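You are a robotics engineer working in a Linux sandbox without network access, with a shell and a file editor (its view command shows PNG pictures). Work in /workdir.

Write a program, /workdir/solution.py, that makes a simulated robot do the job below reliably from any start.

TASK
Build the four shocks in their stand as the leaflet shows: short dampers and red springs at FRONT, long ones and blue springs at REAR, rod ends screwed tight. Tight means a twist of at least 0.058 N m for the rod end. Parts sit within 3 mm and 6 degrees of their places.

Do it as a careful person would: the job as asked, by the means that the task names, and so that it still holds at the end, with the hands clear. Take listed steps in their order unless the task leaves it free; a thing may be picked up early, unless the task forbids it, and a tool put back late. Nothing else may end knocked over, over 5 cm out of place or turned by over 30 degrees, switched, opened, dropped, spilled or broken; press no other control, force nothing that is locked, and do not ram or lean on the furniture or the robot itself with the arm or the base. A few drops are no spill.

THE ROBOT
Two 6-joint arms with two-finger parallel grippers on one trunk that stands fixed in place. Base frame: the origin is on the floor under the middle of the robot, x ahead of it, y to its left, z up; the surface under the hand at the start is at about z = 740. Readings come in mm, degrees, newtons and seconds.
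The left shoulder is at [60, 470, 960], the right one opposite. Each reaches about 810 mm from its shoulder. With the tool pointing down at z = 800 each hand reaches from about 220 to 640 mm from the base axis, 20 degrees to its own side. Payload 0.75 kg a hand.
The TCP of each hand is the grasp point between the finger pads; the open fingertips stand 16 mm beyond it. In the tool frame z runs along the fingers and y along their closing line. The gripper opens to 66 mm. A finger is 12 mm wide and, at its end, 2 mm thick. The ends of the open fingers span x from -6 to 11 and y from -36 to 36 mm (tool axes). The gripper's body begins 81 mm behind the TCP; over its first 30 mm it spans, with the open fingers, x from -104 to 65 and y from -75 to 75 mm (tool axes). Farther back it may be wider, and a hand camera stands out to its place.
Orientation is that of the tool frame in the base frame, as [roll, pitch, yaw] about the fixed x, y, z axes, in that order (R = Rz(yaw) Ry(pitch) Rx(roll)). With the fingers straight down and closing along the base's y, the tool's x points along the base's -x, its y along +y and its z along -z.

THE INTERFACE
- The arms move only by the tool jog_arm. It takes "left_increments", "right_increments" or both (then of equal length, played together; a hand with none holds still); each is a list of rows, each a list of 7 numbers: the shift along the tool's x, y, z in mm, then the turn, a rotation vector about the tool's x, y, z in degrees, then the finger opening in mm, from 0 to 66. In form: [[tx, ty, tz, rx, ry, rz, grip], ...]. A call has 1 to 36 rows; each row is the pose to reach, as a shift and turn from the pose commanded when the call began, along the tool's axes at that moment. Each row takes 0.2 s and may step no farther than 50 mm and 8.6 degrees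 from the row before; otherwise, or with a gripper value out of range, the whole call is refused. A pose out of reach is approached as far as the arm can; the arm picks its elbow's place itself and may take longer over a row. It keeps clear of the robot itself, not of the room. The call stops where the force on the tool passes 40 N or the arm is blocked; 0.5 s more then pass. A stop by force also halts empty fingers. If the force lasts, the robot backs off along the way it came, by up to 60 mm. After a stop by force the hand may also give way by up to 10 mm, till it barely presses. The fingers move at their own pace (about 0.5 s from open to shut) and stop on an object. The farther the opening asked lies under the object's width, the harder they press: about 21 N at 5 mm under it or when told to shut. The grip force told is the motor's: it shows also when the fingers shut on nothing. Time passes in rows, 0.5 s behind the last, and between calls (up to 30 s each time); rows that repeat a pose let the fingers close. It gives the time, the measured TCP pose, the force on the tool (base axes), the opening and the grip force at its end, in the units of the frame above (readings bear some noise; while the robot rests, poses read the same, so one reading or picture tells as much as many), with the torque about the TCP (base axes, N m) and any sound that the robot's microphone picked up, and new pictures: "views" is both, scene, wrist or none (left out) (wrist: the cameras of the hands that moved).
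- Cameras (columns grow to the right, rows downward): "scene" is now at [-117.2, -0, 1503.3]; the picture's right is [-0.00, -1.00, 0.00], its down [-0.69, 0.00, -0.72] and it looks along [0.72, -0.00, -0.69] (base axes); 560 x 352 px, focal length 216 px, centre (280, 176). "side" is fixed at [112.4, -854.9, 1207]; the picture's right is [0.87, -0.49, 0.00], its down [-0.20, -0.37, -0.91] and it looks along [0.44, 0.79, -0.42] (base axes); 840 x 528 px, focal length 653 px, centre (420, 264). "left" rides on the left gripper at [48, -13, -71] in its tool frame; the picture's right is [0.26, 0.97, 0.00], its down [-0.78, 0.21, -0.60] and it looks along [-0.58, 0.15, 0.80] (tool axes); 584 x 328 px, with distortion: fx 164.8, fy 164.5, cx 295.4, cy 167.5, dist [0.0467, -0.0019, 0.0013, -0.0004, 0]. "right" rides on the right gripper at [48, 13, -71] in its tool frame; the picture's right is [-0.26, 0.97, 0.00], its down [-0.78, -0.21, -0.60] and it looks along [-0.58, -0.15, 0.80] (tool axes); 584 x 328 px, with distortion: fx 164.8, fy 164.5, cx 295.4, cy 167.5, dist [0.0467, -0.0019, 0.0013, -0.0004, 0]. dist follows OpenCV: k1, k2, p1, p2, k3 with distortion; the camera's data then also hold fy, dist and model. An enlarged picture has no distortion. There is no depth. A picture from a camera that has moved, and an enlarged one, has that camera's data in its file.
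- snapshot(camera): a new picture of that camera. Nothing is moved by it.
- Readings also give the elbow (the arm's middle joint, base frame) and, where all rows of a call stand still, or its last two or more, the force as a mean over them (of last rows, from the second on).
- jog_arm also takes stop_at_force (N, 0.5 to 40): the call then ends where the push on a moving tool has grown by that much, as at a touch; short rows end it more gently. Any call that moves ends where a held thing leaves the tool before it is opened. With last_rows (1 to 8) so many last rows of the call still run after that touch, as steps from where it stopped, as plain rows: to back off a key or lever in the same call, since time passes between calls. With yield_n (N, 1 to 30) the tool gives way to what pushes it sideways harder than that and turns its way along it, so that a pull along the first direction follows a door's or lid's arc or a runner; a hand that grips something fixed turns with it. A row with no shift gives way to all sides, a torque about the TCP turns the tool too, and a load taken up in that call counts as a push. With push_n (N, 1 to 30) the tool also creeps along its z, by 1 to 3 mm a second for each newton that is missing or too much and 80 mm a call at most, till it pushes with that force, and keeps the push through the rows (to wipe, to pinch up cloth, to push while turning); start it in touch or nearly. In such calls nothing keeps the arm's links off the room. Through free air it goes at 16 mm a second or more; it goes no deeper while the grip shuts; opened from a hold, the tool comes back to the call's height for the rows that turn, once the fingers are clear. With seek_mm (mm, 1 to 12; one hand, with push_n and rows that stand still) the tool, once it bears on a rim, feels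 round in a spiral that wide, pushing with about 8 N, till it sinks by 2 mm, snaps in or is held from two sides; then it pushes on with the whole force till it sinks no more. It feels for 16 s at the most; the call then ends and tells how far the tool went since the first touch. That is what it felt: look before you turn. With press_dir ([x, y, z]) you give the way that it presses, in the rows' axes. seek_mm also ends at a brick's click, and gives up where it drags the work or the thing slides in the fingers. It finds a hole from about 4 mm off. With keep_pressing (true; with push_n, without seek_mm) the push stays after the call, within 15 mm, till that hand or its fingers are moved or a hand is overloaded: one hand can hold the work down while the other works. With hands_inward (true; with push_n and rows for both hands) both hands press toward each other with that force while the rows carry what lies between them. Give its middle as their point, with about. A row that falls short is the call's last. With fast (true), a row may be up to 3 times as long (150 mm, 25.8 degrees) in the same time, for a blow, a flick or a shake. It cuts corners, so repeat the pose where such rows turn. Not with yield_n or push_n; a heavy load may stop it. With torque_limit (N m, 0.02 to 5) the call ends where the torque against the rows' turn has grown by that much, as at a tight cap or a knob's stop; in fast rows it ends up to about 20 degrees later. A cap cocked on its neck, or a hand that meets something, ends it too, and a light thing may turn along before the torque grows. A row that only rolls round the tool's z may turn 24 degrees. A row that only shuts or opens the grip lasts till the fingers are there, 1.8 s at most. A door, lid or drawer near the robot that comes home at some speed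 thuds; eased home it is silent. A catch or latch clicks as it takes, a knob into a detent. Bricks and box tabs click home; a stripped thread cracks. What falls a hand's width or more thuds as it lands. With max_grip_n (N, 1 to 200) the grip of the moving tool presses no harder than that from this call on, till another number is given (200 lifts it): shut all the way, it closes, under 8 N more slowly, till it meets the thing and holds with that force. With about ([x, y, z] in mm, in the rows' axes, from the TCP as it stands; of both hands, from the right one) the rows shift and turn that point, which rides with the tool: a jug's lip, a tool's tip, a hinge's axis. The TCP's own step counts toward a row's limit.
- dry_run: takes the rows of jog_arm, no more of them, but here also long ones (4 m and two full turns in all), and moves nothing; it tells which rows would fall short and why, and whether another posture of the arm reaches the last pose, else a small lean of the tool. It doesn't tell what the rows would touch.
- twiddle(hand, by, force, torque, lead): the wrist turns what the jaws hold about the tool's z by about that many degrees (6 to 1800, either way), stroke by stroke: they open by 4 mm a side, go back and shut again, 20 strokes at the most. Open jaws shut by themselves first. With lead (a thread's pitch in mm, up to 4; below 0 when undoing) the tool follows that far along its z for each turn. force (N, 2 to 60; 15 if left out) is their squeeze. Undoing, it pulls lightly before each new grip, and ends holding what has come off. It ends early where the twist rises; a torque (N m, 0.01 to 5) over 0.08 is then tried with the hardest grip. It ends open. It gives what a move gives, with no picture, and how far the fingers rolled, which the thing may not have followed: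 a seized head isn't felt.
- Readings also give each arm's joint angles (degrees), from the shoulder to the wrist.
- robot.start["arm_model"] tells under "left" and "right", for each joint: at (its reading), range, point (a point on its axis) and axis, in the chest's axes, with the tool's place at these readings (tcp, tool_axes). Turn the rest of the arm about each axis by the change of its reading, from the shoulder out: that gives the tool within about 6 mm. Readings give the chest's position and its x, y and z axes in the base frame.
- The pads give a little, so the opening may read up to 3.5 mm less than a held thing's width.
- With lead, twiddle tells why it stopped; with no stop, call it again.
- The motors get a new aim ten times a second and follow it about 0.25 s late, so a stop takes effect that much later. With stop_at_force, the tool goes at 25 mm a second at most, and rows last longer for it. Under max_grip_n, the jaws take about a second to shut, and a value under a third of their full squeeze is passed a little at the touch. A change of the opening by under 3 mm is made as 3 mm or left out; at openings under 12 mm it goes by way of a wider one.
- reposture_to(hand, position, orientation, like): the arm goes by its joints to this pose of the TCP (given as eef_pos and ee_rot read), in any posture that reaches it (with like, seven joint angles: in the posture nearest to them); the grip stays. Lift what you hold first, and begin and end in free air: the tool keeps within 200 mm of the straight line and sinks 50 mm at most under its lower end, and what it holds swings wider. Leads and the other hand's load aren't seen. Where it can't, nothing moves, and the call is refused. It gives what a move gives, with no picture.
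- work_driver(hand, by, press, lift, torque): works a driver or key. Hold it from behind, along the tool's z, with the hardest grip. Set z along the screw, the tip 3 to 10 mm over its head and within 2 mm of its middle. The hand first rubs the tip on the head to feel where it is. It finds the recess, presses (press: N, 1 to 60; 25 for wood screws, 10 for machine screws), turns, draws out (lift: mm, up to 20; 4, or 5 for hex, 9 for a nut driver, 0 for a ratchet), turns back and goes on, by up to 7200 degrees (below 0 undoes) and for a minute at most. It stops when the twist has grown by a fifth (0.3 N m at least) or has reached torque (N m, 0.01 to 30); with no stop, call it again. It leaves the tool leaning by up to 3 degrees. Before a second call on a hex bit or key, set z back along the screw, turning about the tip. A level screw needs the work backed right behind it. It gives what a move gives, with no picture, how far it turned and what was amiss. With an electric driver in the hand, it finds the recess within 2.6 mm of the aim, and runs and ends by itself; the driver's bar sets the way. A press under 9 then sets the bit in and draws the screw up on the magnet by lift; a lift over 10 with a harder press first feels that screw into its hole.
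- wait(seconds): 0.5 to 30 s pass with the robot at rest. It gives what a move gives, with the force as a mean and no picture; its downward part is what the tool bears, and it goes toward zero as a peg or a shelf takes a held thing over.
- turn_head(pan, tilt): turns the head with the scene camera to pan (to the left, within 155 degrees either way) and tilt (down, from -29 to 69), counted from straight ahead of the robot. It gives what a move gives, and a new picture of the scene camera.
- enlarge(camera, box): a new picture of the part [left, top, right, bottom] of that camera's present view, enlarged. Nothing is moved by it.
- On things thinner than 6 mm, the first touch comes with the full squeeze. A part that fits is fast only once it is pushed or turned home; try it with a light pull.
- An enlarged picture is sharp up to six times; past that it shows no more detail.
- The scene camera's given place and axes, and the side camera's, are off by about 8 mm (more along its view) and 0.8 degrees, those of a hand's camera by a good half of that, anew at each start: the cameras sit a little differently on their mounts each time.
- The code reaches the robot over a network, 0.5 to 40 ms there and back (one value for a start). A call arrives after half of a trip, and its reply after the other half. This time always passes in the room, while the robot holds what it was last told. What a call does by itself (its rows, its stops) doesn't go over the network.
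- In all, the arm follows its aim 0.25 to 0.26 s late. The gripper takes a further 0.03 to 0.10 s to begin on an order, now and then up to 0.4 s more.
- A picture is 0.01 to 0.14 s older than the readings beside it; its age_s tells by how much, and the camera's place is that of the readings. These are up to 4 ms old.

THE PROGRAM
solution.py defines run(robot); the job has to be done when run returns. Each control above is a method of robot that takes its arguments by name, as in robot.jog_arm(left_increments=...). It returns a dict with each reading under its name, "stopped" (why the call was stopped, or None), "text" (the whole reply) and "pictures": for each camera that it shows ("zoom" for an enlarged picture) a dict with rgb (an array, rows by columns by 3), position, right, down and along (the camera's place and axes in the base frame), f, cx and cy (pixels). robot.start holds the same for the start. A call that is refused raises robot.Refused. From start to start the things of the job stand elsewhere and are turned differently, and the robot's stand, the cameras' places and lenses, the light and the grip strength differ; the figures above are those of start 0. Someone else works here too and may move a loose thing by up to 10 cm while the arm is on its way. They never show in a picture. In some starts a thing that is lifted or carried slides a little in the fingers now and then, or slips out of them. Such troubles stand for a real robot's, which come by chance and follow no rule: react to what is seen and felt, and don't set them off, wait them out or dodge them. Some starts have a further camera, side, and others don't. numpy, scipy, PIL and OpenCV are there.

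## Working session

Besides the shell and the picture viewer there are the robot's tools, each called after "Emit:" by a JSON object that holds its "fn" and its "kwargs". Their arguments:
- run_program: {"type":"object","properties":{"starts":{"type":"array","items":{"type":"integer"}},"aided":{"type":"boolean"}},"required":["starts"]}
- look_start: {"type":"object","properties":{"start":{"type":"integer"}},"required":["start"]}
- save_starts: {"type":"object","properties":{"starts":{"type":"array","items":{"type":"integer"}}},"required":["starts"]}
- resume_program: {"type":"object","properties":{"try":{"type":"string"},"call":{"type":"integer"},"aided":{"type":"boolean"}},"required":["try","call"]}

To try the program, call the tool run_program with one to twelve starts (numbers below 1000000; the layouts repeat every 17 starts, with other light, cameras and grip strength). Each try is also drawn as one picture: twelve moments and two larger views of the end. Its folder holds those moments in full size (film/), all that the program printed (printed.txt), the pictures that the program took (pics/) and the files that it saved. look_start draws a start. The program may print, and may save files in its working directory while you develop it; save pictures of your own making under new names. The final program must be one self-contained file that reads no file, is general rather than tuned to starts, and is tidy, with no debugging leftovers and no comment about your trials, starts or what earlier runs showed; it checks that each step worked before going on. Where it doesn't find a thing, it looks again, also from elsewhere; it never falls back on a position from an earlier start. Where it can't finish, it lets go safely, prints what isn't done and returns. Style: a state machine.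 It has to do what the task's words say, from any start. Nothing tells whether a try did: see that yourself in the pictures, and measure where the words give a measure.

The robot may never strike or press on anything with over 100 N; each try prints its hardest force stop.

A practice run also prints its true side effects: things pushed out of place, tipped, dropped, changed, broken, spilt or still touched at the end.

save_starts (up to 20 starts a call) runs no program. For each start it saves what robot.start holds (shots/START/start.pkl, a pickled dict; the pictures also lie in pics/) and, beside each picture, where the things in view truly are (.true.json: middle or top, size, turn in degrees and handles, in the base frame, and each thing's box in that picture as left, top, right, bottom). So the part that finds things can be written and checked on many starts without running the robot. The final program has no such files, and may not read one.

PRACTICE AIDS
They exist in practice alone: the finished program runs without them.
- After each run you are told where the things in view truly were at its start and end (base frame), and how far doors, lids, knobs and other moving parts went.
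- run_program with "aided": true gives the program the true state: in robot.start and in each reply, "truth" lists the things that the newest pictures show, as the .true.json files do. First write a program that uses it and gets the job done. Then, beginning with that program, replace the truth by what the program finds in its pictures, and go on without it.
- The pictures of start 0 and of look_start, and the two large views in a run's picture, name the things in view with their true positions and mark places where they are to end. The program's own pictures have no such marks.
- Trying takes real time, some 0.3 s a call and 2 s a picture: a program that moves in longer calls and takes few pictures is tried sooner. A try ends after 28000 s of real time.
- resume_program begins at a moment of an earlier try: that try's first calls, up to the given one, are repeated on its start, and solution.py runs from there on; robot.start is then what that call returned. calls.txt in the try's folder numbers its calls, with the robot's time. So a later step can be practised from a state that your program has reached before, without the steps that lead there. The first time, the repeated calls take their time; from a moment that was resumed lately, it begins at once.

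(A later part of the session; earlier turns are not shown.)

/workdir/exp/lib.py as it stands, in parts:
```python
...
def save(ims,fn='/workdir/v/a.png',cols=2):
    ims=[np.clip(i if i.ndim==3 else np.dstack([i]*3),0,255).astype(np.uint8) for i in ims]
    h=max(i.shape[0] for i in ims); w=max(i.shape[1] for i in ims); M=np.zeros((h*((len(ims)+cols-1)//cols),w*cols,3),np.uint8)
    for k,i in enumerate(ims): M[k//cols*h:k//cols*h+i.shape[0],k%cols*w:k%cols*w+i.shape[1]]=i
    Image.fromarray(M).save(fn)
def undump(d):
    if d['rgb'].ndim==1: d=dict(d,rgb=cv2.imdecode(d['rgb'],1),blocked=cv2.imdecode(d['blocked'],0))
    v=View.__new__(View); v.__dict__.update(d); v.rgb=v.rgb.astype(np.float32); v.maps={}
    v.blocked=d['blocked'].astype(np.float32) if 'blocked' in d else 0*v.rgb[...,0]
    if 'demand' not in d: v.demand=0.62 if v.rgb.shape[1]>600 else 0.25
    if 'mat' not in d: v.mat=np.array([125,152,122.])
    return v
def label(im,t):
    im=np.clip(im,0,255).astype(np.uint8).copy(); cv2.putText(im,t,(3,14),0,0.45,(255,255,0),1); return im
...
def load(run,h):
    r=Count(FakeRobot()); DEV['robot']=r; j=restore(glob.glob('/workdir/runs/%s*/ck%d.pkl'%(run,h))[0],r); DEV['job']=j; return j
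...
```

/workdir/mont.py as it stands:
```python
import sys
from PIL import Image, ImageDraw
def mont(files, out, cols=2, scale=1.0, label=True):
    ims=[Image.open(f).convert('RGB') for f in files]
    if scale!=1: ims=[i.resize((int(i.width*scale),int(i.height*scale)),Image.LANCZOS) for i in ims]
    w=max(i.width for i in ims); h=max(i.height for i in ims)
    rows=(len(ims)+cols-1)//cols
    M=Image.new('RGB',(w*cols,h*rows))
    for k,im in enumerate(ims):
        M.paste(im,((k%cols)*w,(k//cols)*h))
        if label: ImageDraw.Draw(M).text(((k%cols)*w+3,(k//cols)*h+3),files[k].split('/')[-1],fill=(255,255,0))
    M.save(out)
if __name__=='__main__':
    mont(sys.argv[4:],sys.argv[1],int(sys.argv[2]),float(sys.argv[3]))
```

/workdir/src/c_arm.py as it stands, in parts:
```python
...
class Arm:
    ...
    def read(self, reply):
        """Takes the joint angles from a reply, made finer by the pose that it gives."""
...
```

```bash
cd /workdir; cat src/b_view.py | sed -n 1,135p; cat exp/lib.py | head -60; cat nt.sh
```

```text
# ---------------------------------------------------------------- pictures

def sample(image, uv):
    """Bilinear values of image at the pixel positions uv; zero outside it."""
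    flat = uv.reshape(-1, 2).astype(np.float32)
    count = len(flat)
    flat = np.vstack([flat, np.zeros((512 - count % 512, 2), np.float32)]).reshape(-1, 512, 2)
    values = cv2.remap(image, flat, None, cv2.INTER_LINEAR, borderMode=cv2.BORDER_CONSTANT)
    return values.reshape((-1,) + image.shape[2:])[:count].reshape(uv.shape[:-1] + image.shape[2:])


def ramp(x, zero, one):
    return np.clip((x - zero) / (one - zero), 0, 1)


class View:
    """A picture with its lens and the camera's pose (p, R)."""

    def __init__(self, picture, mat=None):
        self.rgb = picture["rgb"].astype(np.float32)
        self.size = np.array(self.rgb.shape[1::-1])
        self.focal = np.array([picture["f"], picture.get("fy", picture["f"])], float)
        self.centre = np.array([picture["cx"], picture["cy"]], float) - 0.5
        self.dist = picture.get("dist")
        axes = np.array([picture["right"], picture["down"], picture["along"]], float).T
        self.R = Rotation.from_matrix(axes).as_matrix()
        self.p = np.array(picture["position"], float)
        self.mat = mat_colour(self.rgb) if mat is None else mat
        self.blocked = np.zeros(self.rgb.shape[:2], np.float32)
        self.maps = {}
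        self.demand = 0.62    # the share of an outline that has to be in view for a full match

    def distort(self, xy):
        if self.dist is None:
            return xy
        k1, k2, p1, p2, k3 = self.dist
        x, y = xy[..., 0], xy[..., 1]
        r2 = np.minimum(x * x + y * y, 9.0)
        k = 1 + r2 * (k1 + r2 * (k2 + r2 * k3))
        return np.stack([x * k + 2 * p1 * x * y + p2 * (r2 + 2 * x * x),
                         y * k + p1 * (r2 + 2 * y * y) + 2 * p2 * x * y], -1)

    def pixels(self, local):
        return self.distort(local[..., :2] / np.maximum(local[..., 2:], 1e-3)) * self.focal + self.centre

    def project(self, points):
        return self.pixels((np.asarray(points, float) - self.p) @ self.R)

    def local_rays(self, uv):
        seen = (np.asarray(uv, float) - self.centre) / self.focal
        xy = seen
        for _ in range(0 if self.dist is None else 12):
            xy = xy + 0.75 * (seen - self.distort(xy))
        return np.concatenate([xy, np.ones_like(xy[..., :1])], -1)

    def rays(self, uv):
        return unit(self.local_rays(uv) @ self.R.T)

    def hit(self, uv, height):
        """Where the rays through uv meet the level plane at that height."""
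        rays = self.rays(uv)
        return self.p + rays * ((height - self.p[2]) / np.minimum(rays[..., 2], -1e-3))[..., None]

    def inside(self, uv, margin=0.0):
        return ((uv >= margin) & (uv <= self.size - 1 - margin)).all(-1)

    def scale(self, point):
        """Pixels to the millimetre at that point."""
        return self.focal[0] / max((point - self.p) @ self.R[:, 2], 20.0)

    def lit_like(self, other):
        """Gives this picture the exposure of another one from the same place."""
        uv = np.stack(np.meshgrid(*(np.arange(4, n - 4, 7) for n in self.size)), -1)
        there = other.project(other.p + self.rays(uv))
        both = other.inside(there)
        self.rgb *= (sample(other.rgb, there)[both].mean(0) + 1) / (sample(self.rgb, uv)[both].mean(0) + 1)
        return self

    def block(self, points, margin):
        """Marks the outline of these points, and so many pixels round it, as hidden."""
        hull = cv2.convexHull(np.clip(self.project(points), -5000, 5000).astype(np.int32))
        cv2.fillConvexPoly(self.blocked, hull, 1.0)
        cv2.polylines(self.blocked, [hull], True, 1.0, int(2 * margin) + 1)

    def masked(self, outlines, margin=0.7):
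        """A copy with these sets of points, and so many mm round them, hidden."""
        view = copy.copy(self)
        view.blocked = self.blocked.copy()
        for points in outlines:
            view.block(points, margin * view.scale(points.mean(0)))
        return view

    def smooth(self):
        if "smooth" not in self.maps:
            self.maps["smooth"] = cv2.GaussianBlur(self.rgb, (0, 0), 0.8)
        return self.maps["smooth"]

    def colour(self, name):
        """How well each pixel has the named colour, from 0 to 1."""
        if name not in self.maps:
            rgb = self.smooth()
            light = np.maximum(np.maximum(rgb[..., 0], rgb[..., 1]), rgb[..., 2]) / np.float32(self.mat[1])
            red, blue = cv2.split(chroma(rgb) - chroma(self.mat).astype(np.float32))
            lit, tint = ramp(light, 0.2, 0.35), np.abs(red - blue)
            pale = np.maximum(ramp(red + blue, 0.11, 0.22), ramp(light, 1.22, 1.35))
            self.maps.update(
                black=ramp(light, 0.56, 0.36) * np.maximum(1 - lit, ramp(tint, 0.7, 0.4)),
                white=ramp(light, 0.7, 0.95) * pale * ramp(tint, 0.45, 0.3),
                red=lit * ramp(red, 0.4, 0.7) * ramp(blue + 0.25 * red, -0.05, 0.1),
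                blue=lit * ramp(blue, 0.3, 0.55) * ramp(blue - red, 0.3, 0.6),
                wood=lit * ramp(red, 0.18, 0.28) * ramp(blue, -0.06, -0.16),
                mat=lit * ramp(np.hypot(red, blue), 0.17, 0.1) * (1 - pale))
        return self.maps[name]


def chroma(rgb):
    """Red and blue against green, on a log scale that leaves out the brightness."""
    logs = np.log(np.maximum(rgb, 0) + 6)
    return logs[..., ::2] - logs[..., 1:2]


def mat_colour(picture):
    """The mat's colour in this picture: the middle of the greenest large share of its pixels."""
    rgb = cv2.blur(picture, (5, 5))[::4, ::4].reshape(-1, 3)
    tint = chroma(rgb)
    green = (rgb[:, 1] > 55) & (tint[:, 0] < 0.02) & (tint[:, 1] < -0.02) & (tint.min(1) > -0.7)
    if green.sum() < 30:
        return np.array([115.0, 150.0, 120.0])
    rgb, tint = rgb[green], tint[green]
    greenest = tint.sum(1) < np.percentile(tint.sum(1), 15) + 0.1
    return np.median(rgb[greenest], axis=0)


class GridLocator:
    """Finds a camera's pose over the mat from the mat's grid lines."""
import glob,json,sys,pickle,os
import numpy as np
from PIL import Image
np.set_printoptions(precision=2,suppress=True,linewidth=200)
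exec(''.join(open(f).read() for f in sorted(glob.glob('/workdir/src/*.py'))))
exec(open('/workdir/dev/hooks.py').read().replace("open('notes.txt','a').write(NOTES[-1]+'\\n')",'print(NOTES[-1])').replace('precision=1','precision=2'))
def loadpic(f):
    p=json.load(open(f[:-4]+'.json')); p['rgb']=np.array(Image.open(f).convert('RGB')); return p
def save(ims,fn='/workdir/v/a.png',cols=2):
    ims=[np.clip(i if i.ndim==3 else np.dstack([i]*3),0,255).astype(np.uint8) for i in ims]
    h=max(i.shape[0] for i in ims); w=max(i.shape[1] for i in ims); M=np.zeros((h*((len(ims)+cols-1)//cols),w*cols,3),np.uint8)
    for k,i in enumerate(ims): M[k//cols*h:k//cols*h+i.shape[0],k%cols*w:k%cols*w+i.shape[1]]=i
    Image.fromarray(M).save(fn)
def undump(d):
    if d['rgb'].ndim==1: d=dict(d,rgb=cv2.imdecode(d['rgb'],1),blocked=cv2.imdecode(d['blocked'],0))
    v=View.__new__(View); v.__dict__.update(d); v.rgb=v.rgb.astype(np.float32); v.maps={}
    v.blocked=d['blocked'].astype(np.float32) if 'blocked' in d else 0*v.rgb[...,0]
    if 'demand' not in d: v.demand=0.62 if v.rgb.shape[1]>600 else 0.25
    if 'mat' not in d: v.mat=np.array([125,152,122.])
    return v
def label(im,t):
    im=np.clip(im,0,255).astype(np.uint8).copy(); cv2.putText(im,t,(3,14),0,0.45,(255,255,0),1); return im
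def rectify(v,foot,axis,w,z0,z1,s=12,gain=1.0):
    side=unit(np.cross(foot+axis*(z0+z1)/2-v.p,axis)); us=np.arange(-w,w,1/s); zs=np.arange(z1,z0,-1/s)
    I=np.clip(255*(np.clip(sample(v.rgb,v.project(foot+us[None,:,None]*side+zs[:,None,None]*axis)),0,255)/255)**gain,0,255).astype(np.uint8).copy()
    for z in range(int(z0)+1,int(z1)):
        r=int((z1-z)*s); cv2.line(I,(0,r),(16 if z%5==0 else 7,r),(255,255,0))
        if z%5==0: cv2.putText(I,str(z),(18,r+4),0,.4,(255,255,0)); I[r,45::6]=(255,0,0)
    for u in range(-int(w),int(w)):
        c=int((u+w)*s); cv2.line(I,(c,0),(c,16 if u%5==0 else 7),(255,255,0))
        if u%5==0: I[::6,c]=(255,0,0)
    return I
def topview(v,c,hx,hy,z,s=4,step=10):
    xs=np.arange(c[0]+hx,c[0]-hx,-1/s); ys=np.arange(c[1]+hy,c[1]-hy,-1/s)
    I=np.clip(sample(v.rgb,v.project(stack(xs[:,None],ys[None],z))),0,255).astype(np.uint8).copy()
    for x in range(int(c[0]-hx)//step*step+step,int(c[0]+hx),step): r=int((c[0]+hx-x)*s); I[r,30::5]=(255,255,0); cv2.putText(I,str(x),(0,r+4),0,.35,(255,255,0))
    for y in range(int(c[1]-hy)//step*step+step,int(c[1]+hy),step): r=int((c[1]+hy-y)*s); I[14::5,r]=(255,255,0); cv2.putText(I,str(y),(r-10,10),0,.3,(255,255,0))
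    return I
def overlay(v,shape,p,R,t='',flip=True):
    I=np.clip(v.rgb+v.blocked[...,None]*[0,0,50],0,255).astype(np.uint8).copy(); pts,n=outline(v,shape,p,R)
    for u in v.project(pts@R.T+p): cv2.circle(I,tuple(np.clip(u*16,-1e6,1e6).astype(int).tolist()),10,(255,0,255),-1,cv2.LINE_AA,4)
    return label(I[::-1,::-1] if flip else I,t)
def show(run,sel=None,cols=4,sc=0.7,fn='/workdir/v/a.png',gain=1.0):
    PICS=pickle.load(open(glob.glob('/workdir/runs/%s*/log.pkl'%run)[0],'rb'))[0]; ims=[]
    for i,(k,(d,pts,*_)) in enumerate(PICS.items()):
        if sel is not None and not any(s==i or isinstance(s,str) and s.replace('_',' ') in k+' ' for s in sel): continue
        v=undump(d); I=np.clip(255*(v.rgb/255)**gain+v.blocked[...,None]*[0,0,30],0,255).astype(np.uint8).copy()
        if pts is not None:
            for u in v.project(pts): cv2.circle(I,tuple(np.clip(u*16,-1e6,1e6).astype(int).tolist()),12,(255,0,255),-1,cv2.LINE_AA,4)
        ims.append(label(cv2.resize(I[::-1,::-1] if I.shape[1]==584 else I,None,fx=sc,fy=sc,interpolation=cv2.INTER_AREA),k))
    save(ims,fn,cols)
class FakeRobot:
    def __init__(s,n=0): s.start=pickle.load(open('/workdir/shots/%d/start.pkl'%n,'rb')); s.Refused=Exception
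def table(c,tilts,lo=-90,hi=90):
    m=(SPINS>=lo)&(SPINS<=hi); print('   ',' '.join('%3d'%x for x in SPINS[m]))
    for t,r in zip(tilts,c): print('%3d'%t,' '.join('  .' if x>=NEVER else '%3d'%x for x in r[m]))
def pano(n,ks=(0,)):
    o=pickle.load(open(sorted(glob.glob('/workdir/runs/*_start%d/pano.pkl'%n))[-1],'rb')); return [undump(o[s,k]) for k in ks for s in('left','right')],o['cal']
def cmap(v):
    C=dict(black=(255,0,255),white=(255,255,255),red=(255,0,0),blue=(0,80,255),wood=(200,150,0),mat=(0,70,0))
#!/bin/sh
# nt.sh RUN from to
awk -v a=${2:-0} -v b=${3:-999} '/^HOP (turn )?[0-9]/{h=($2=="turn")?$3:$2} h>=a&&h<=b' runs/$1/notes.txt | grep -v "^gone \[\]\|guide\|^carried\|^watch\|^calib" | sed 's/^  parts.*//' | cut -c1-${W:-130} | awk '/^HOP/{printf "\n"} NF{printf "%s; ",$0} END{print ""}' | sed 's/-0\.0\([,)]\)/0\1/g; s/\([(,]\)0\.0\([,)]\)/\10\2/g'
```

```bash
cd /workdir; for s in 51 55 50; do echo "=== $s"; grep -n "^HOP\|TROUBLE\|NEAR\|SOUND" runs/055_start$s/notes.txt | awk -F: '{printf "%s; ", $2}' | cut -c1-1400; echo; done
```

```text
=== 51
HOP 1 c(553,-74) R 11/20>53/20(420,0) c22 @114; HOP 2 D(596,238) L -76/50>-75/50#2 c17 @161; HOP 3 D(594,142) L -84/50>-83/50#1 c37 @250; HOP 4 D(505,-21) R 0/35>0/35#3 c2 @315; HOP 5 d(595,190) L -24/30>-23/30#0 c2 @369; HOP 6 d(596,286) L -9/65>-8/65#1 c19 @427; HOP 7 s(484,224) L 8/30>-60/30#0 c2 @480; HOP 8 S(400,163) R 60/45>-23/45#2 c4 @535; NEAR 58.7 ['run', 'run', 'place', 'watch']; HOP 9 s(359,242) L 112/45>-15/45#1 c4 @590; HOP 10 S(509,155) L -30/5>-52/5(355,0) c13 @645; HOP 11 S(355,0) R 60/20>37/20#3 c1 @691; HOP 12 c(421,0) R 53/25>37/25#2 c2 @743; HOP 13 c(446,-56) L -42/30>-23/30#0 c2 @790; HOP 14 c(481,-480) R -48/20>37/20#3 c3 @838; HOP 15 c(305,-264) R -103/30>15/30#1 c4 @889; HOP 16 e(549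,-330) R 9/20>83/20#3 c2 @936; HOP 17 e(545,-289) R 5/25>83/25#2 c3 @1159; HOP 18 e(554,-372) R 26/25>90/25#1 c11 @1370; TROUBLE screw the rod end is not between the fingers; HOP turn 19 e(505,-21) R -180/25>90/25#1 c9 @1426; HOP 21 e_(573,-470) R 128/-25>120/60(355,0) c23 @1656; HOP 22 e_(575,-470) R -58/50>120/-45(355,-140) c27 @1660; HOP 23 e(354,-140) L -60/35>0/35#0 c6 @1716; 

=== 55
HOP 1 c(561,25) L -10/30>-82/30(355,-70) c24 @115; HOP 2 e_(579,-56) R 70/30>105/30(355,-140)_ c31 @162; HOP 3 e_(569,-82) R 164/-30>0/55(355,0) c22 @221; HOP 4 e_(570,-82) R -18/35>-105/35(355,-280)_ c33 @226; HOP 5 D(563,351) L -91/40>-83/40#2 c3 @285; HOP 6 D(550,257) L -16/25>-8/25#1 c40 @339; HOP 7 D(505,78) L -15/55>-15/55#3 c7 @397; HOP 8 d(556,304) L -16/20>-8/20#0 c2 @452; HOP 9 d(571,399) L -16/20>-8/20#1 c3 @515; HOP 10 s(454,241) L -38/15>-38/15#0 c2 @567; HOP 11 s(446,366) L -67/25>-15/25#1 c2 @619; HOP 12 S(376,173) L 0/30>-60/30#2 c2 @674; HOP 13 S(437,304) L 105/50>-15/50#3 c5 @728; HOP 14 c(354,-72) L -60/25>-60/25#1 c2 @782; HOP 15 c(407,-43) L -54/20>-38/20#0 c2 @832; HOP 16 c(582,-346) R -22/25>37/25#3 c3 @882; HOP 17 c(752,-324) R 12/40>22/40#2 c5 @931; HOP 18 e(530,-278) R 44/30>90/30#3 c6 @981; HOP 19 e(509,-242) R 38/-5>120/-5(355,-70) c14 @1205; HOP 20 e(355,-67) L -60/25>0/25#1 c1 @1259; HOP 21 e_(354,-279) R 75/-40>120/55(355,-70) c16 @1511; HOP 22 e(352,-71) L -60/25>8/25#0 c1 @1558; HOP 23 e_(354,-139) R 107/-40>-30/55(420,-70) c17 @1791; HOP 24 e(420,-71) L -30/35>0/35#2 c3 @1836; 

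=== 50
HOP 1 e_(593,-84) RP12 -112/-30>45/-30(350,-205)_ c55 @114; HOP 2 D(572,277) L -94/50>-82/50#2 c7 @213; HOP 3 D(553,183) L -94/40>-82/40#1 c39 @268; HOP 4 D(505,28) R 8/45>8/45#3 c4 @326; HOP 5 d(562,230) L -19/25>-7/25#0 c1 @378; HOP 6 d(581,324) L -26/30>-15/30#1 c7 @436; HOP 7 s(499,395) L 30/20>-37/20#0 c2 @487; HOP 8 S(377,136) R 75/40>15/40#2 c2 @540; HOP 9 s(383,234) L -150/35>-15/35#1 c2 @592; HOP 10 S(417,189) R 53/55>113/55#3 c9 @647; HOP 11 c(406,7) R 53/25>38/25#3 c2 @704; HOP 12 c(535,-192) R 69/30>45/30#2 c3 @753; HOP 13 c(710,-219) R 18/40>15/40#1 c5 @799; NEAR 67.4 ['run', 'run', 'place', 'watch']; HOP 14 c(459,-350) R -114/50>30/50#0 c8 @850; HOP 15 e(578,-333) R 20/20>90/20#3 c2 @895; HOP 16 e(570,-292) R 12/25>90/25#2 c9 @1135; HOP 17 e_(359,-214) R -44/-40>90/45(355,140) c19 @1363; HOP 18 e_(350,-205) R 134/-35>120/60(355,-70) c16 @1367; HOP 19 e(354,-69) L -60/25>8/25#0 c1 @1418; TROUBLE screw the rod end is not between the fingers; HOP turn 20 e(505,84) L 97/25>8/25#0 c1 @1464; HOP 21 e_(607,-367) R 34/5>30/5(420,-280)_ c27 @1585; HOP 22 e_(421,-279) R 31/-35>120/60(355,-70) c15 @1653; HOP 23 e(354,-69) L -60/25>8/25#0 c1 @1698; HOP 24 e_(607,42) LP4 -75/45>112/45(353,224)_ c71 @1916; HOP 25 e_(347,223) L 112/-40>-30/55(420,-70) c23 @1980; HOP 26 e(420,-70) L -30/30>0/30#1 c6 @2031; 
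```

```bash
cd /workdir; W=900 ./nt.sh 055_start51 13 13; W=900 ./nt.sh 055_start51 18 19;  W=1200 ./nt.sh 055_start51 23 23; W=900 ./nt.sh 055_start55 14 14; W=1200 ./nt.sh 055_start55 20 20
```

```text
HOP 13 c(446,-56) L -42/30>-23/30#0 c2 @790; sight 0.96 0.99 (-0.2,0.5,0.1) (0,0,0); reach 0.16; grip 23.7; gauge 0.60 0.77 (1.1,-0.8,-0.6) (0.2,-1.2,-0.1); wide 1.4; depth 12.4 18:(-0.5,0.3,1.1)(0.5,-0.2,-12.4); check 0.81 0.80 (0.6,-0.3,0.3) (0.6,-1.0,0); 

HOP 18 e(554,-372) R 26/25>90/25#1 c11 @1370; sight 1.0 1.0 (-3.0,-1.4,-0.6) (0,0,-11.0); reach 0.91; grip 12.5; gauge 0.84 0.81 (0.1,-0.2,0.8) (5.9,0.5,1.2); gauge 0.96 0.78 (-4.2,0,0.2) (-1.6,13.1,-0.5); wide 0.21; depth 1.2 14:(-0.2,-0.1,2.3)(0.6,-0.1,-1.2); first (-15.8,-15.1,-0.4) 13.0; TROUBLE screw the rod end is not between the fingers; 
HOP turn 19 e(505,-21) R -180/25>90/25#1 c9 @1426; seated 0.94 0.81 (-0.1,0.2,4.6) 0.49; screwed 25 2 ;    28>0 e1.4 g12.5/12.5 t-2 | 86>0 e1.5 g7.0/7.0 t4 | 86>0 e0.5 g12.7/12.5 t[7/10/10/13] MET9 | 86>0 e1.4 g7.0/7.0 t-8,-5,-3,1,-2,0,3,-1,-1,1,0,0,-2 | 86>1 e0.1 g12.7/12.7 t5 | 87>0 e1.0 g7.0/7.0 t3 | 86>0 e1.6 g12.7/12.7 t3 | 86>0 e1.3 g7.0/7.0 t2 | 86>0 e1.6 g12.5/12.5 t[9/3/7/11] | 86>1 e0.6 g7.3/7.3 t3 | 87>0 e0.8 g12.7/12.7 t3 | 86>0 e1.1 g7.3/7.0 t1 | 86>0 e0.6 g13.3/13.0 t-1 | 86>1 e0.8 g7.5/7.3 t5 | 87>0 e0.9 g12.7/12.7 t-1 | 86>0 e1.4 g7.8/7.8 t0,-7,2,-2,0,1,1 | 86>0 e1.1 g12.5/12.5 t0,-4,-2,3,2,1,5 | 86>0 e1.4 g7.8/7.5 t0,-1,-5,-1,1,1,3 | 86>1 e0.2 g12.5/12.5 t-4,-1,1,3,4,2,5 | 87>1 e1.0 g7.0/7.0 t-4,-3,-2,1,0,-2,0 | 87>0 e1.5 g12.7/12.7 t-1,0,-2,-5,-3,-2,2 | 86>0 e0.4 g7.3/7.0 t-2,-1,0,-3,2,0,[10/8/9/7] | 86>0 e0.8 g13.3/12.7 t3,-2,-1,0,1,2,1 | 86>0 e0.8 g7.0/7.0 t-6,0,-1,2,6,4,[9/7/5/5] | 86>0 e1.7 g12.7/12.7 t1,[6/4/3/3],2,1,[10/10/9/10],[9/6/9/9],[19/15/12/13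] MET12 | 86>80; seated 0.99 0.81 (-0.4,0.2,0.5) 0.57; 

HOP 23 e(354,-140) L -60/35>0/35#0 c6 @1716; sight 0.98 1.0 (0.6,0.3,-0.7) (0,0,0.4); reach 0.88; grip 12.5; gauge 0.91 0.98 (-1.5,-1.2,0.5) (-0.2,-2.2,-4.4); wide 0.78; depth 1.7 16:(0.4,0.2,1.9)(1.5,1.3,-1.7); first (-0.3,-2.3,-0.3) 12.5; screwed 24 2 ;    -4>-90 e1.3 g7.5/7.3 t-4 | -4>-90 e1.0 g12.7/12.7 t3 | -4>-90 e1.6 g7.8/7.5 t2 | -4>-90 e0.5 g12.5/12.5 t1 | -4>-90 e0.7 g9.1/8.6 t-1 | -4>-90 e1.4 g12.7/12.7 t3 | -4>-90 e1.4 g8.1/8.1 t1 | -4>-90 e1.6 g12.7/12.7 t2 | -4>-90 e0.8 g8.8/8.6 t-4 | -4>-90 e1.2 g12.5/12.5 t-2 | -4>-90 e1.6 g7.5/7.3 t0 | -4>-90 e1.2 g12.7/12.7 t2 | -4>-90 e1.5 g8.1/8.1 t5 | -4>-90 e1.4 g12.5/12.5 t1 | -4>-90 e1.8 g7.0/7.0 t[6/2/5/9] | -4>-90 e0.9 g13.0/12.7 t1 | -4>-90 e1.3 g7.3/7.3 t-8,-2,1,-6,-1,0,3 | -4>-90 e1.4 g12.7/12.5 t-7,-4,-1,-3,-3,-1,-2 | -4>-90 e1.2 g7.8/7.8 t-4,-2,0,2,1,1,[7/2/7/7] | -4>-90 e1.3 g12.7/12.5 t-1,3,[5/1/2/1],-2,2,3,4 | -4>-90 e0.8 g7.3/7.3 t-9,-6,0,-5,2,1,3 | -4>-90 e1.6 g12.7/12.5 t1,-2,0,3,4,-1,[8/7/3/8] | -4>-90 e0.5 g7.8/7.8 t-5,-3,-2,-2,-3,-1,1 | -4>-70 e1.0 g13.0/12.7 t[4/5/1/2],[4/8/1/2],[7/7/6/3],[13/6/5/4],[11/17/16/15] MET9 | 0>-13 e0.6 g8.8/8.6 t[6/2/1/3],[8/8/6/0] MET5; seated 0.95 0.79 (-0.2,-1.1,0.6) 0.98; 

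HOP 14 c(354,-72) L -60/25>-60/25#1 c2 @782; sight 0.96 1.00 (-0.4,1.0,0.3) (0,0,-0.3); reach 0.66; grip 23.8; gauge 0.77 0.90 (0.4,0,-0.6) (0.3,0.1,0); wide 0.25; depth 12.5 18:(-0.5,-0.1,1.9)(0.5,-0.4,-12.5); check 0.73 0.86 (-1.0,-0.7,0.1) (-0.2,-0.5,0); 

HOP 20 e(355,-67) L -60/25>0/25#1 c1 @1259; sight 0.97 1.0 (0.3,-0.1,-0.6) (0,0,-2.3); reach 0.85; grip 12.6; gauge 0.99 0.98 (0.1,0.1,0.1) (-0.7,-2.0,7.5); wide -0.98; depth 2.0 17:(0.2,-0.7,0.2)(2.7,0.7,-2.0); first (0.6,-1.2,-1.3) 12.6; screwed 27 2 ;    -4>-90 e1.1 g7.0/7.0 t0 | -4>-90 e1.1 g12.6/12.6 t2 | -4>-90 e0.9 g7.3/7.0 t-3 | -4>-90 e1.1 g12.6/12.6 t-1 | -4>-90 e1.1 g7.3/7.0 t-1 | -4>-90 e1.0 g12.6/12.6 t-1 | -4>-90 e0.5 g7.3/7.0 t2 | -4>-90 e1.4 g12.6/12.6 t-5 | -4>-90 e0.4 g7.0/7.0 t1 | -4>-90 e1.6 g12.6/12.6 t1 | -4>-90 e0.7 g7.0/7.0 t-4 | -4>-90 e1.3 g12.6/12.6 t1 | -4>-90 e1.2 g7.0/7.0 t-3 | -4>-90 e0.7 g12.6/12.6 t0 | -4>-90 e0.1 g7.0/7.0 t0 | -4>-90 e0.4 g12.6/12.6 t2 | -4>-90 e1.6 g7.3/7.3 t-2,-3,-3,-2,-4,1,2 | -4>-90 e0.5 g12.6/12.6 t-3,-4,-3,-1,3,1,-1 | -4>-90 e0.9 g7.0/7.0 t1,-2,-1,2,4,0,5 | -4>-90 e0.5 g12.6/12.6 t-3,-5,-2,-1,-5,0,1 | -4>-90 e1.1 g7.0/7.0 t-5,-4,-7,-2,-1,1,-1 | -4>-90 e0.3 g12.6/12.6 t-3,-5,-1,0,2,6,1 | -4>-90 e0.7 g7.0/7.0 t-2,-1,-2,-4,-2,-2,6 | -4>-83 e0.6 g12.6/12.6 t4,[5/3/3/5],[5/0/4/2],[7/1/4/4],[7/10/10/6],[16/15/13/11] MET10 | 0>-90 e1.2 g7.3/7.0 t-3,-3,-2,-3,0,0,-6,-3,-3,2,0,-2,-2 | -4>-90 e0.9 g12.6/12.6 t1,-3,-1,2,-1,-2,2 | -4>-16 e1.5 g7.0/7.0 t[7/9/14/13] MET7 | -12>-18 e0.4 g7.0/7.0 t[16/19/14/19] MET7; seated 0.96 0.81 (-0.6,-0.2,-0.4) 1.1; 
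```

```bash
cd /workdir; cat > exp/v1.py <<'E'
exec(open('/workdir/exp/lib.py').read())
ims=[]
for run,names in (('055_start55',['h14 check','h20 down','h20 seated']),('055_start51',['h13 check','h23 down','h23 seated'])):
    P=pickle.load(open('/workdir/runs/%s/log.pkl'%run,'rb'))[0]
    for k,(d,pts,*_) in P.items():
        if any(n in k+' ' for n in names):
            v=undump(d); ims.append(label(cv2.resize(v.rgb[::-1,::-1],None,fx=.75,fy=.75,interpolation=cv2.INTER_AREA),run[-2:]+' '+k))
save(ims,cols=4)
E
python3 exp/v1.py
```

```text
(no output)
```

View /workdir/v/a.png

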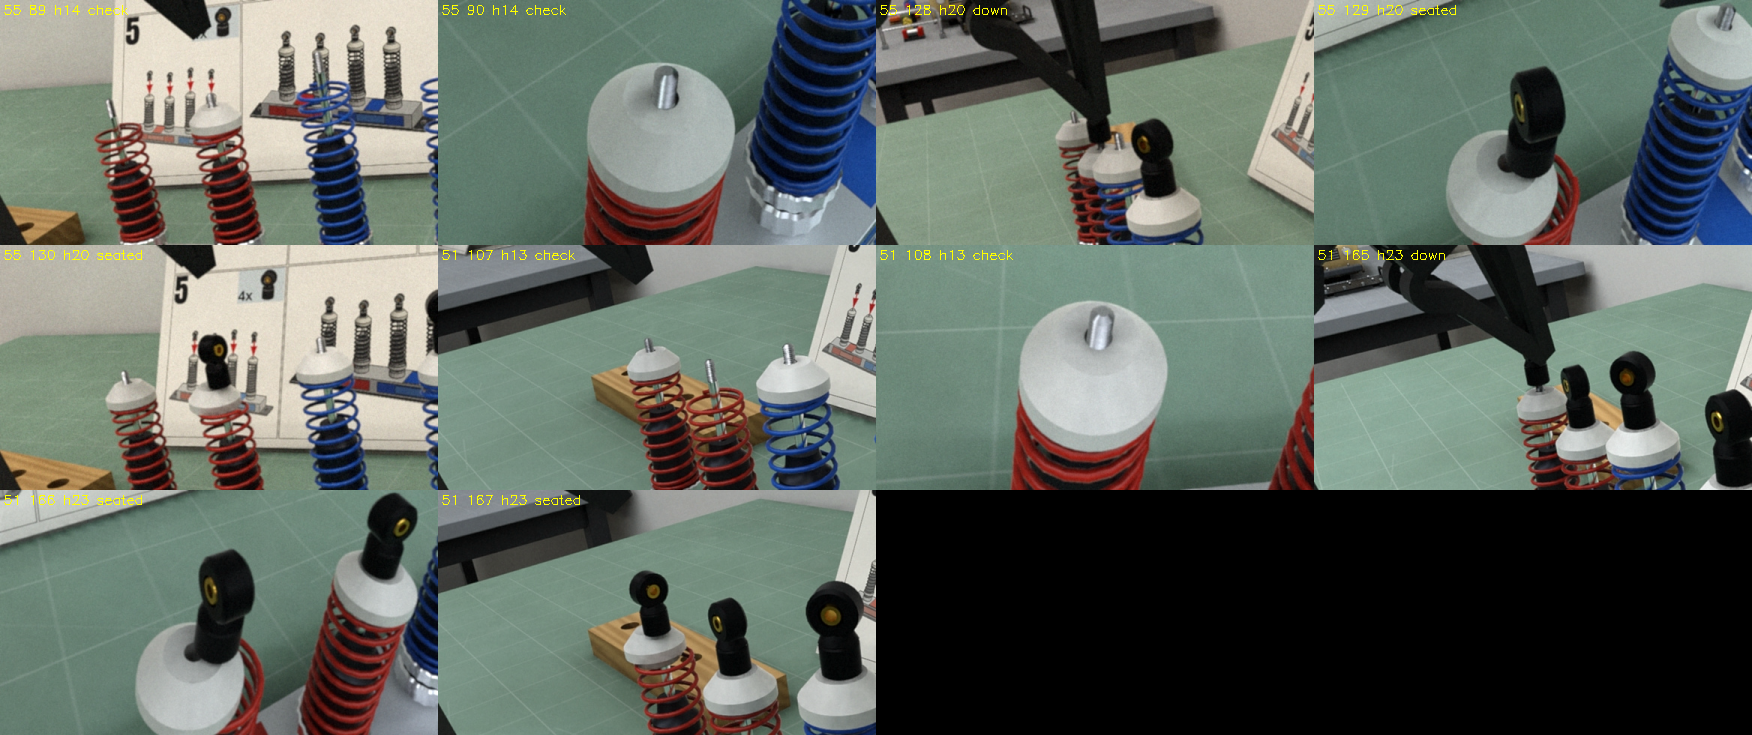

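```bash
cd /workdir; sed -n '1420,1500p' runs/055_start55/calls.txt | awk '{printf "%s %s %s | ", $1,$2,$4} END{print ""}'; head -3 runs/055_start55/calls.txt; ls runs/055_start55 | head -40 | tr '\n' ' '; cat build.sh; cat dev/t16.py | head -40; python3 - <<'E'
import json,glob
f=glob.glob('/workdir/shots/0/pics/*scene.true.json')[0]
print(str(json.load(open(f)))[:900])
E
```

```text
1420 2116.1 jog_arm | 1421 2117.4 jog_arm | 1422 2118.5 jog_arm | 1423 2119.6 jog_arm | 1424 2121.8 jog_arm | 1425 2125.7 jog_arm | 1426 2127.0 jog_arm | 1427 2128.3 jog_arm | 1428 2129.4 jog_arm | 1429 2130.5 jog_arm | 1430 2131.6 jog_arm | 1431 2132.8 jog_arm | 1432 2133.9 jog_arm | 1433 2134.9 jog_arm | 1434 2136.3 jog_arm | 1435 2140.2 jog_arm | 1436 2141.5 jog_arm | 1437 2142.8 jog_arm | 1438 2143.9 jog_arm | 1439 2144.8 jog_arm | 1440 2145.7 jog_arm | 1441 2146.6 jog_arm | 1442 2147.8 jog_arm | 1443 2148.7 jog_arm | 1444 2149.7 jog_arm | 1445 2150.6 jog_arm | 1446 2151.7 jog_arm | 1447 2152.6 jog_arm | 1448 2153.6 jog_arm | 1449 2154.5 jog_arm | 1450 2155.6 jog_arm | 1451 2156.5 jog_arm | 1452 2157.4 jog_arm | 1453 2158.3 jog_arm | 1454 2159.4 jog_arm | 1455 2160.3 jog_arm | 1456 2161.2 jog_arm | 1457 2162.1 jog_arm | 1458 2163.4 jog_arm | 1459 2167.1 jog_arm | 1460 2168.5 jog_arm | 1461 2169.4 jog_arm | 1462 2170.4 jog_arm | 1463 2171.3 jog_arm | 1464 2172.2 jog_arm | 1465 2173.1 jog_arm | 1466 2174.1 jog_arm | 1467 2175.1 jog_arm | 1468 2176.0 jog_arm | 1469 2176.9 jog_arm | 1470 2177.8 jog_arm | 1471 2178.7 jog_arm | 1472 2179.7 jog_arm | 1473 2180.6 jog_arm | 1474 2182.8 jog_arm | 1475 2186.8 jog_arm | 1476 2188.1 jog_arm | 1477 2189.3 jog_arm | 1478 2190.6 jog_arm | 1479 2191.9 jog_arm | 1480 2193.0 jog_arm | 1481 2194.2 jog_arm | 1482 2195.4 jog_arm | 1483 2196.3 jog_arm | 1484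 2197.6 jog_arm | 1485 2201.7 jog_arm | 1486 2203.1 jog_arm | 1487 2204.3 jog_arm | 1488 2205.2 jog_arm | 1489 2206.2 jog_arm | 1490 2207.2 jog_arm | 1491 2208.5 jog_arm | 1492 2210.1 jog_arm | 1493 2211.4 jog_arm | 1494 2212.5 jog_arm | 1495 2213.5 jog_arm | 1496 2214.4 jog_arm | 1497 2215.4 jog_arm | 1498 2216.9 jog_arm | 1499 2217.9 jog_arm | 1500 2219.8 jog_arm | 
1 2.0 s reposture_to
2 3.1 s reposture_to
3 5.2 s jog_arm
calls.txt ck1.pkl ck10.pkl ck11.pkl ck12.pkl ck13.pkl ck14.pkl ck15.pkl ck16.pkl ck17.pkl ck18.pkl ck19.pkl ck2.pkl ck20.pkl ck21.pkl ck22.pkl ck23.pkl ck24.pkl ck25.pkl ck3.pkl ck4.pkl ck5.pkl ck6.pkl ck7.pkl ck8.pkl ck9.pkl film film.png log.pkl notes.txt pics printed.txt solution.py #!/bin/bash
# build.sh [dev files...]: library + given dev files -> solution.py
cat src/*.py "$@" > solution.py; python3 -m py_compile solution.py

RESUME='/workdir/runs/037_start7/ck12.pkl'
def _t(self):
  try:
    B=self.bench; A=self.arms[1]; cup=B.shocks[1][2]; off=np.array([-0.6,-4.7,0.6]); way=unit(-off*[1,1,0])
    R=attitude(-15,30); R=rot(25*heading(-15))@R; c=cup.p+off+14.5*Z-3.5*way
    print(R[:,1],posture_cost(A,c-R@PAD,R))
    self.travel(A,c-R@PAD,R,36); A.look(); eyes=self.watch(A,c); W=eyes[-1]
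    def pic(n):
        keep(n,W.zoom(W.look(),[c+20*Z,c-40*Z],12)); keep(n,A.zoom(A.look(),[A.spot(PAD),A.spot(PAD)-5*Z],16)); note(n,A.spot(PAD)-c,A.gap,np.array(A.reply[A.side+'_contact_force']))
    A.move(c+20*Z-R@PAD,R); A.settle(c-R@PAD,R,0.7,5); pic('open'); A.squeeze(0); pic('shut'); self.robot.wait(seconds=5); A.squeeze(0); pic('5s')
    self.let_go(A,36); pic('end')
  except Trouble as t: note(t)
  return None
_t.__name__='choose'; Job.choose=_t
{'time_s': 0.0, 'things': [{'name': 'short damper', 'centre': [596.0, 191.0, 801.0], 'size': [26.0, 26.0, 108.0], 'yaw': -100.0, 'tilt': 0, 'foot_top_z': [747.0, 855.0], 'box': [235, 168, 239, 185]}, {'name': 'red spring', 'centre': [484.0, 225.0, 769.0], 'size': [25.0, 25.0, 58.0], 'yaw': -122.0, 'tilt': 0, 'foot_top_z': [740.0, 798.0], 'box': [223, 194, 231, 206]}, {'name': 'spring cup', 'centre': [481.0, -481.0, 747.0], 'size': [25.0, 25.0, 14.0], 'yaw': -16.0, 'tilt': 0, 'foot_top_z': [740.0, 754.0]}, {'name': 'short damper', 'centre': [597.0, 287.0, 801.0], 'size': [26.0, 26.0, 108.0], 'yaw': -93.0, 'tilt': 0, 'foot_top_z': [747.0, 855.0], 'box': [214, 168, 220, 185]}, {'name': 'red spring', 'centre': [359.0, 242.0, 769.0], 'size': [25.0, 25.0, 58.0], 'yaw': -51.0, 'tilt': 0, 'foot_top_z': [740.0, 798.0], 'box': [213, 218, 221, 231]}, {'name': 'spring cup', 'centre': [553.0, -74.0, 
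```

```bash
cd /workdir; cat > dev/peek.py <<'E'
import numpy as np
from PIL import Image
def run(robot):
    def pic(n):
        r=robot.enlarge(camera='left',box=[200,90,400,202]); Image.fromarray(r['pictures']['zoom']['rgb'][::-1,::-1]).save('p_%s.png'%n)
        t=robot.snapshot(camera='scene').get('truth',[])
        print(n,[(x['name'][:8],x['centre'],x['tilt']) for x in t if abs(x['centre'][0]-505)<15 and abs(x['centre'][1]-78)<15])
    s=robot.start; print({k:s[k] for k in ('left_contact_force','left_wrist_torque','left_finger_gap')})
    pic('a')
    r=robot.jog_arm(left_increments=[[0]*6+[26]]*2); print(r['left_eef_pos'],s['left_eef_pos'])
    pic('b')
E
cp dev/peek.py solution.py
```

```text
(no output)
```

Emit:
{"fn": "resume_program", "kwargs": {"try": "055_start55", "call": 1457, "aided": true}}

```text
start 55: the program ran to its end; ended at 2163 s after 5 calls; force stops 0; side effects: none; picture: runs/056_start55/film.png
truly, at the start (base frame, mm): short damper middle [558.0, 305.0, 801.0], turned -107.0 degrees; red spring middle [455.0, 241.0, 769.0], turned -96.0 degrees; spring cup middle [752.0, -324.0, 747.0], turned -158.0 degrees; short damper middle [571.0, 400.0, 801.0], turned -100.0 degrees; red spring middle [446.0, 366.0, 769.0], turned -53.0 degrees; spring cup middle [408.0, -44.0, 747.0], turned 144.0 degrees; long damper middle [564.0, 353.0, 809.0], turned -93.0 degrees; blue spring middle [376.0, 173.0, 777.0], turned 156.0 degrees; spring cup middle [561.0, 25.0, 747.0], turned -175.0 degrees; long damper middle [551.0, 258.0, 809.0], turned -86.0 degrees; blue spring middle [437.0, 304.0, 777.0], turned 113.0 degrees; spring cup middle [582.0, -346.0, 747.0], turned -107.0 degrees; rod end middle [577.0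, -62.0, 745.0], turned 161.0 degrees; rod end middle [576.0, -85.0, 745.0], turned -108.0 degrees; rod end middle [509.0, -242.0, 766.0], turned -52.0 degrees; rod end middle [530.0, -278.0, 766.0], turned -42.0 degrees
truly, at the end (base frame, mm): short damper middle [505.0, 134.0, 805.0], turned -90.0 degrees; red spring middle [505.0, 134.0, 814.0], turned 123.0 degrees; spring cup middle [505.0, 22.0, 862.0], turned -146.0 degrees; short damper middle [505.0, 75.0, 806.0], turned -90.0 degrees; red spring middle [505.0, 74.0, 814.0], turned -10.0 degrees; spring cup middle [505.0, 134.0, 846.0], turned 155.0 degrees; long damper middle [505.0, 22.0, 813.0], turned -89.0 degrees; blue spring middle [505.0, 22.0, 822.0], turned 97.0 degrees; spring cup middle [504.0, 72.0, 846.0], turned 107.0 degrees; long damper middle [505.0, -34.0, 813.0], turned -92.0 degrees; blue spring middle [505.0, -34.0, 822.0], turned -20.0 degrees; spring cup middle [505.0, -34.0, 862.0], turned -52.0 degrees; rod end middle [355.0, -146.0, 745.0], turned -164.0 degrees; rod end middle [353.0, -285.0, 745.0], turned 166.0 degrees; rod end middle [504.0, 72.0, 866.0], turned 18.0 degrees; rod end middle [505.0, -34.0, 881.0], turned -65.0 degrees
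{'left_contact_force': [-12.5, 6.8, 2.4], 'left_wrist_torque': [-0.03, -0.09, 0.18], 'left_finger_gap': 12.6}
a [('short da', [505.0, 77.0, 805.0], 1), ('red spri', [506.0, 77.0, 814.0], 1), ('spring c', [505.0, 77.0, 846.0], 1), ('rod end', [505.0, 76.0, 866.0], 1)]
[504.4, 77.3, 879.1] [504.4, 76.6, 883.1]
b [('short da', [505.0, 75.0, 806.0], 3), ('red spri', [505.0, 74.0, 814.0], 3), ('spring c', [504.0, 72.0, 846.0], 3), ('rod end', [504.0, 72.0, 866.0], 3)]
```

Emit:
{"fn": "resume_program", "kwargs": {"try": "055_start55", "call": 1460, "aided": true}}

```text
start 55: the program ran to its end; ended at 2170 s after 5 calls; force stops 0; side effects: none; picture: runs/057_start55/film.png
truly, at the start (base frame, mm): short damper middle [558.0, 305.0, 801.0], turned -107.0 degrees; red spring middle [455.0, 241.0, 769.0], turned -96.0 degrees; spring cup middle [752.0, -324.0, 747.0], turned -158.0 degrees; short damper middle [571.0, 400.0, 801.0], turned -100.0 degrees; red spring middle [446.0, 366.0, 769.0], turned -53.0 degrees; spring cup middle [408.0, -44.0, 747.0], turned 144.0 degrees; long damper middle [564.0, 353.0, 809.0], turned -93.0 degrees; blue spring middle [376.0, 173.0, 777.0], turned 156.0 degrees; spring cup middle [561.0, 25.0, 747.0], turned -175.0 degrees; long damper middle [551.0, 258.0, 809.0], turned -86.0 degrees; blue spring middle [437.0, 304.0, 777.0], turned 113.0 degrees; spring cup middle [582.0, -346.0, 747.0], turned -107.0 degrees; rod end middle [577.0, -62.0, 745.0], turned 161.0 degrees; rod end middle [576.0, -85.0, 745.0], turned -108.0 degrees; rod end middle [509.0, -242.0, 766.0], turned -52.0 degrees; rod end middle [530.0, -278.0, 766.0], turned -42.0 degrees
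truly, at the end (base frame, mm): short damper middle [505.0, 134.0, 805.0], turned -90.0 degrees; red spring middle [505.0, 134.0, 814.0], turned 123.0 degrees; spring cup middle [505.0, 22.0, 862.0], turned -146.0 degrees; short damper middle [505.0, 78.0, 805.0], turned -89.0 degrees; red spring middle [505.0, 78.0, 813.0], turned -8.0 degrees; spring cup middle [505.0, 134.0, 846.0], turned 155.0 degrees; long damper middle [505.0, 22.0, 813.0], turned -89.0 degrees; blue spring middle [505.0, 22.0, 822.0], turned 97.0 degrees; spring cup middle [505.0, 84.0, 845.0], turned 113.0 degrees; long damper middle [505.0, -34.0, 813.0], turned -92.0 degrees; blue spring middle [505.0, -34.0, 822.0], turned -20.0 degrees; spring cup middle [505.0, -34.0, 862.0], turned -52.0 degrees; rod end middle [355.0, -146.0, 745.0], turned -164.0 degrees; rod end middle [353.0, -285.0, 745.0], turned 166.0 degrees; rod end middle [505.0, 78.0, 865.0], turned -1.0 degrees; rod end middle [505.0, -34.0, 881.0], turned -65.0 degrees
{'left_contact_force': [-4.4, 3.7, -0.4], 'left_wrist_torque': [-0.15, -0.19, -0.1], 'left_finger_gap': 7.3}
a [('short da', [505.0, 78.0, 805.0], 0), ('red spri', [505.0, 79.0, 814.0], 1), ('spring c', [506.0, 84.0, 845.0], 5), ('rod end', [505.0, 79.0, 865.0], 0)]
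[500.5, 73.6, 883.7] [500.0, 73.6, 883.8]
b [('short da', [505.0, 78.0, 805.0], 0), ('red spri', [505.0, 78.0, 813.0], 0), ('spring c', [505.0, 84.0, 845.0], 5), ('rod end', [505.0, 78.0, 865.0], 0)]
```

```bash
cd /workdir; python3 mont.py v/a.png 2 0.8 runs/056_start55/p_a.png runs/056_start55/p_b.png runs/057_start55/p_a.png runs/057_start55/p_b.png
```

```text
(no output)
```

View /workdir/v/a.png

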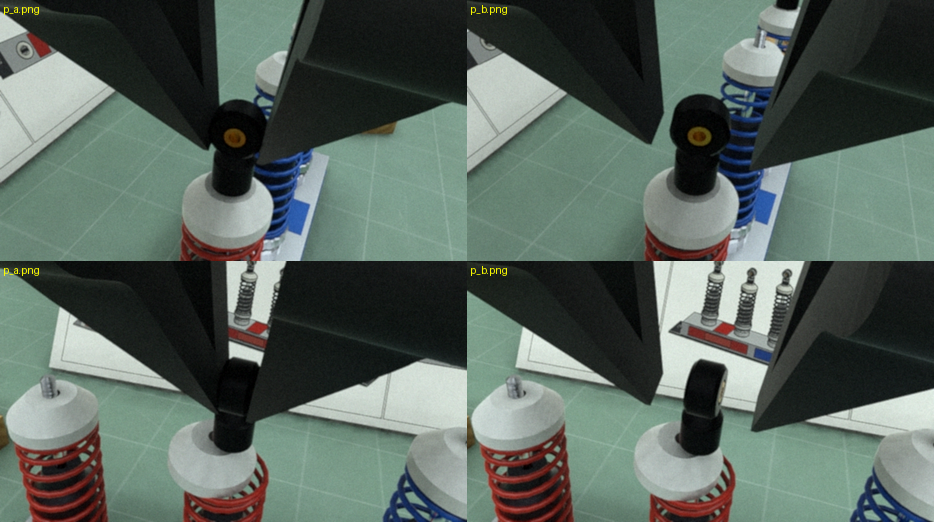

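```bash
cd /workdir; for r in 055_start{40,50,51,55,56,58,59} 051_start50; do echo "== $r"; grep -A1 "^screwed" runs/$r/notes.txt | grep "|" | awk -F'|' '{s=""; for(i=1;i<=NF;i++) if (i>=NF-3 && ($i ~ /MET/ || i>NF-2)) s=s "|" $i; print s}' | sed 's/ e[0-9.]*//g' | python3 -c "
import sys,re
for l in sys.stdin: print(re.sub(r'\[([^\]]*)\]',lambda m:'%d*'%round(sum(map(int,m.group(1).split('/')))/len(m.group(1).split('/'))),l.strip())[:200])"; done
```

```text
== 055_start40
| -3>-43 g12.9/12.7 t2,4,13* MET9 | -39>-51 g12.7/12.7 t4*,15* MET10
| 79>26 g12.9/12.7 t2,4*,7*,9* MET8 | 30>24 g12.7/12.7 t10* MET8
| 86>1 g12.9/12.7 t-2,0,1*,5*,4*,6*,12* MET7 | 87>80 g7.6/7.6 t8* MET7
| -11>-77 g12.7/12.7 t0,-3,-4,-2,9* MET8 | -73>-79 g12.7/12.7 t10* MET8
== 055_start50
| 86>20 g12.7/12.7 t6,5*,5,9*,12* MET11 | 86>74 g7.1/7.1 t17* MET10 | 78>72 g7.1/7.1 t13* MET10
| 86>7 g12.7/12.7 t4,8*,4,10*,10*,14* MET11 | 90>83 g7.1/7.1 t14* MET8
| 4>-49 g12.7/12.7 t5*,3*,6*,7* MET7 | -45>-51 g12.7/12.7 t6* MET7
| -3>-90 g12.7/12.7 t0,1,4,4,4,7*,12* MET11 | -4>-10 g7.1/7.1 t9* MET6
== 055_start51
| 79>13 g12.7/12.7 t3,5*,7,8*,13* MET11 | 17>-7 g12.5/12.5 t8*,10*,12*,13* MET13
| 79>40 g12.7/12.7 t4,2*,11* MET9 | 44>31 g12.5/12.5 t8*,14* MET10
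| 86>0 g12.7/12.7 t1,4*,2,1,10*,8*,15* MET12 | 86>80 g7.3/7.3 t14* MET8
| -4>-70 g13.0/12.7 t3*,4*,6*,7*,15* MET9 | 0>-13 g8.8/8.6 t3*,6* MET5
== 055_start55
| 87>20 g12.6/12.6 t4,2*,7*,5*,11* MET10 | 24>19 g12.6/12.6 t11* MET10
| -4>-16 g7.0/7.0 t11* MET7 | -12>-18 g7.0/7.0 t17* MET7
| 4>-62 g12.6/12.6 t1*,2*,4*,8*,9* MET9 | -58>-82 g12.6/12.6 t4*,10*,8*,11* MET10
| -4>-83 g12.9/12.6 t0,2,2,6*,8*,11* MET9 | 0>-6 g7.7/7.3 t8* MET6
== 055_start56
| 86>0 g12.5/12.2 t0,0,-2,1,-1,0,8* MET8 | 86>47 g12.8/12.5 t0,0*,6* MET6 | 51>19 g12.5/12.5 t1*,0*,2,2,14* MET7
| -3>-83 g13.4/13.4 t4,2,4*,6*,5*,11* MET10 | 0>-6 g7.0/7.0 t13* MET8
| 4>-9 g10.9/10.6 t12* MET8 | -5>-11 g7.4/7.0 t12* MET8
| 4>-75 g13.8/13.8 t0,-4,4*,6*,6*,11* MET11 | 8>1 g7.0/7.0 t10* MET8
== 055_start58
| 86>47 g13.0/13.0 t2*,6*,8* MET6 | 51>45 g12.8/12.8 t14* MET6
| 4>-75 g13.0/12.8 t-2,3,5,8*,9*,13* MET11 | 8>1 g7.7/7.5 t9* MET7
| -3>-89 g13.0/13.0 t1,3*,1*,6*,7*,1,13* MET8 | -3>-16 g7.9/7.9 t5*,7* MET5
| 4>-62 g13.0/13.0 t-3,3*,1,1,8* MET8 | -58>-64 g12.8/12.8 t9* MET8
== 055_start59
| 87>0 g7.0/7.0 t-6,-6,-2,1*,-3,6,10* MET9 | 87>74 g7.3/7.3 t11* MET4 | 78>72 g7.3/7.3 t8* MET4
| 4>-49 g12.6/12.6 t4*,4*,4*,16* MET11 | -45>-82 g12.6/12.6 t9*,10*,10*,12*,11*,18* MET13 | 4>-2 g7.6/7.6 t16* MET7
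| -4>-70 g12.6/12.6 t4,-4,6*,9*,14* MET11 | -66>-83 g12.6/12.6 t11*,9*,16* MET14
| -4>-83 g12.9/12.6 t4*,2,2*,8*,2,11* MET11 | 0>-20 g7.8/7.6 t7*,6*,9* MET7
== 051_start50
| 87>21 g12.7/12.7 t6,3,9,13,15 MET | 25>1 g12.7/12.7 t13,11,14,16 MET
| 87>1 g12.7/12.7 t4,7,11,8,12,12,18 MET | 87>81 g7.4/7.4 t15 MET
| 4>-8 g7.1/7.1 t16 MET | -4>-23 g7.4/7.4 t12,13,16 MET
| 4>-81 g7.8/7.8 t5,11,8,9,13,9,15 MET | 5>-1 g13.6/13.9 t16 MET
```

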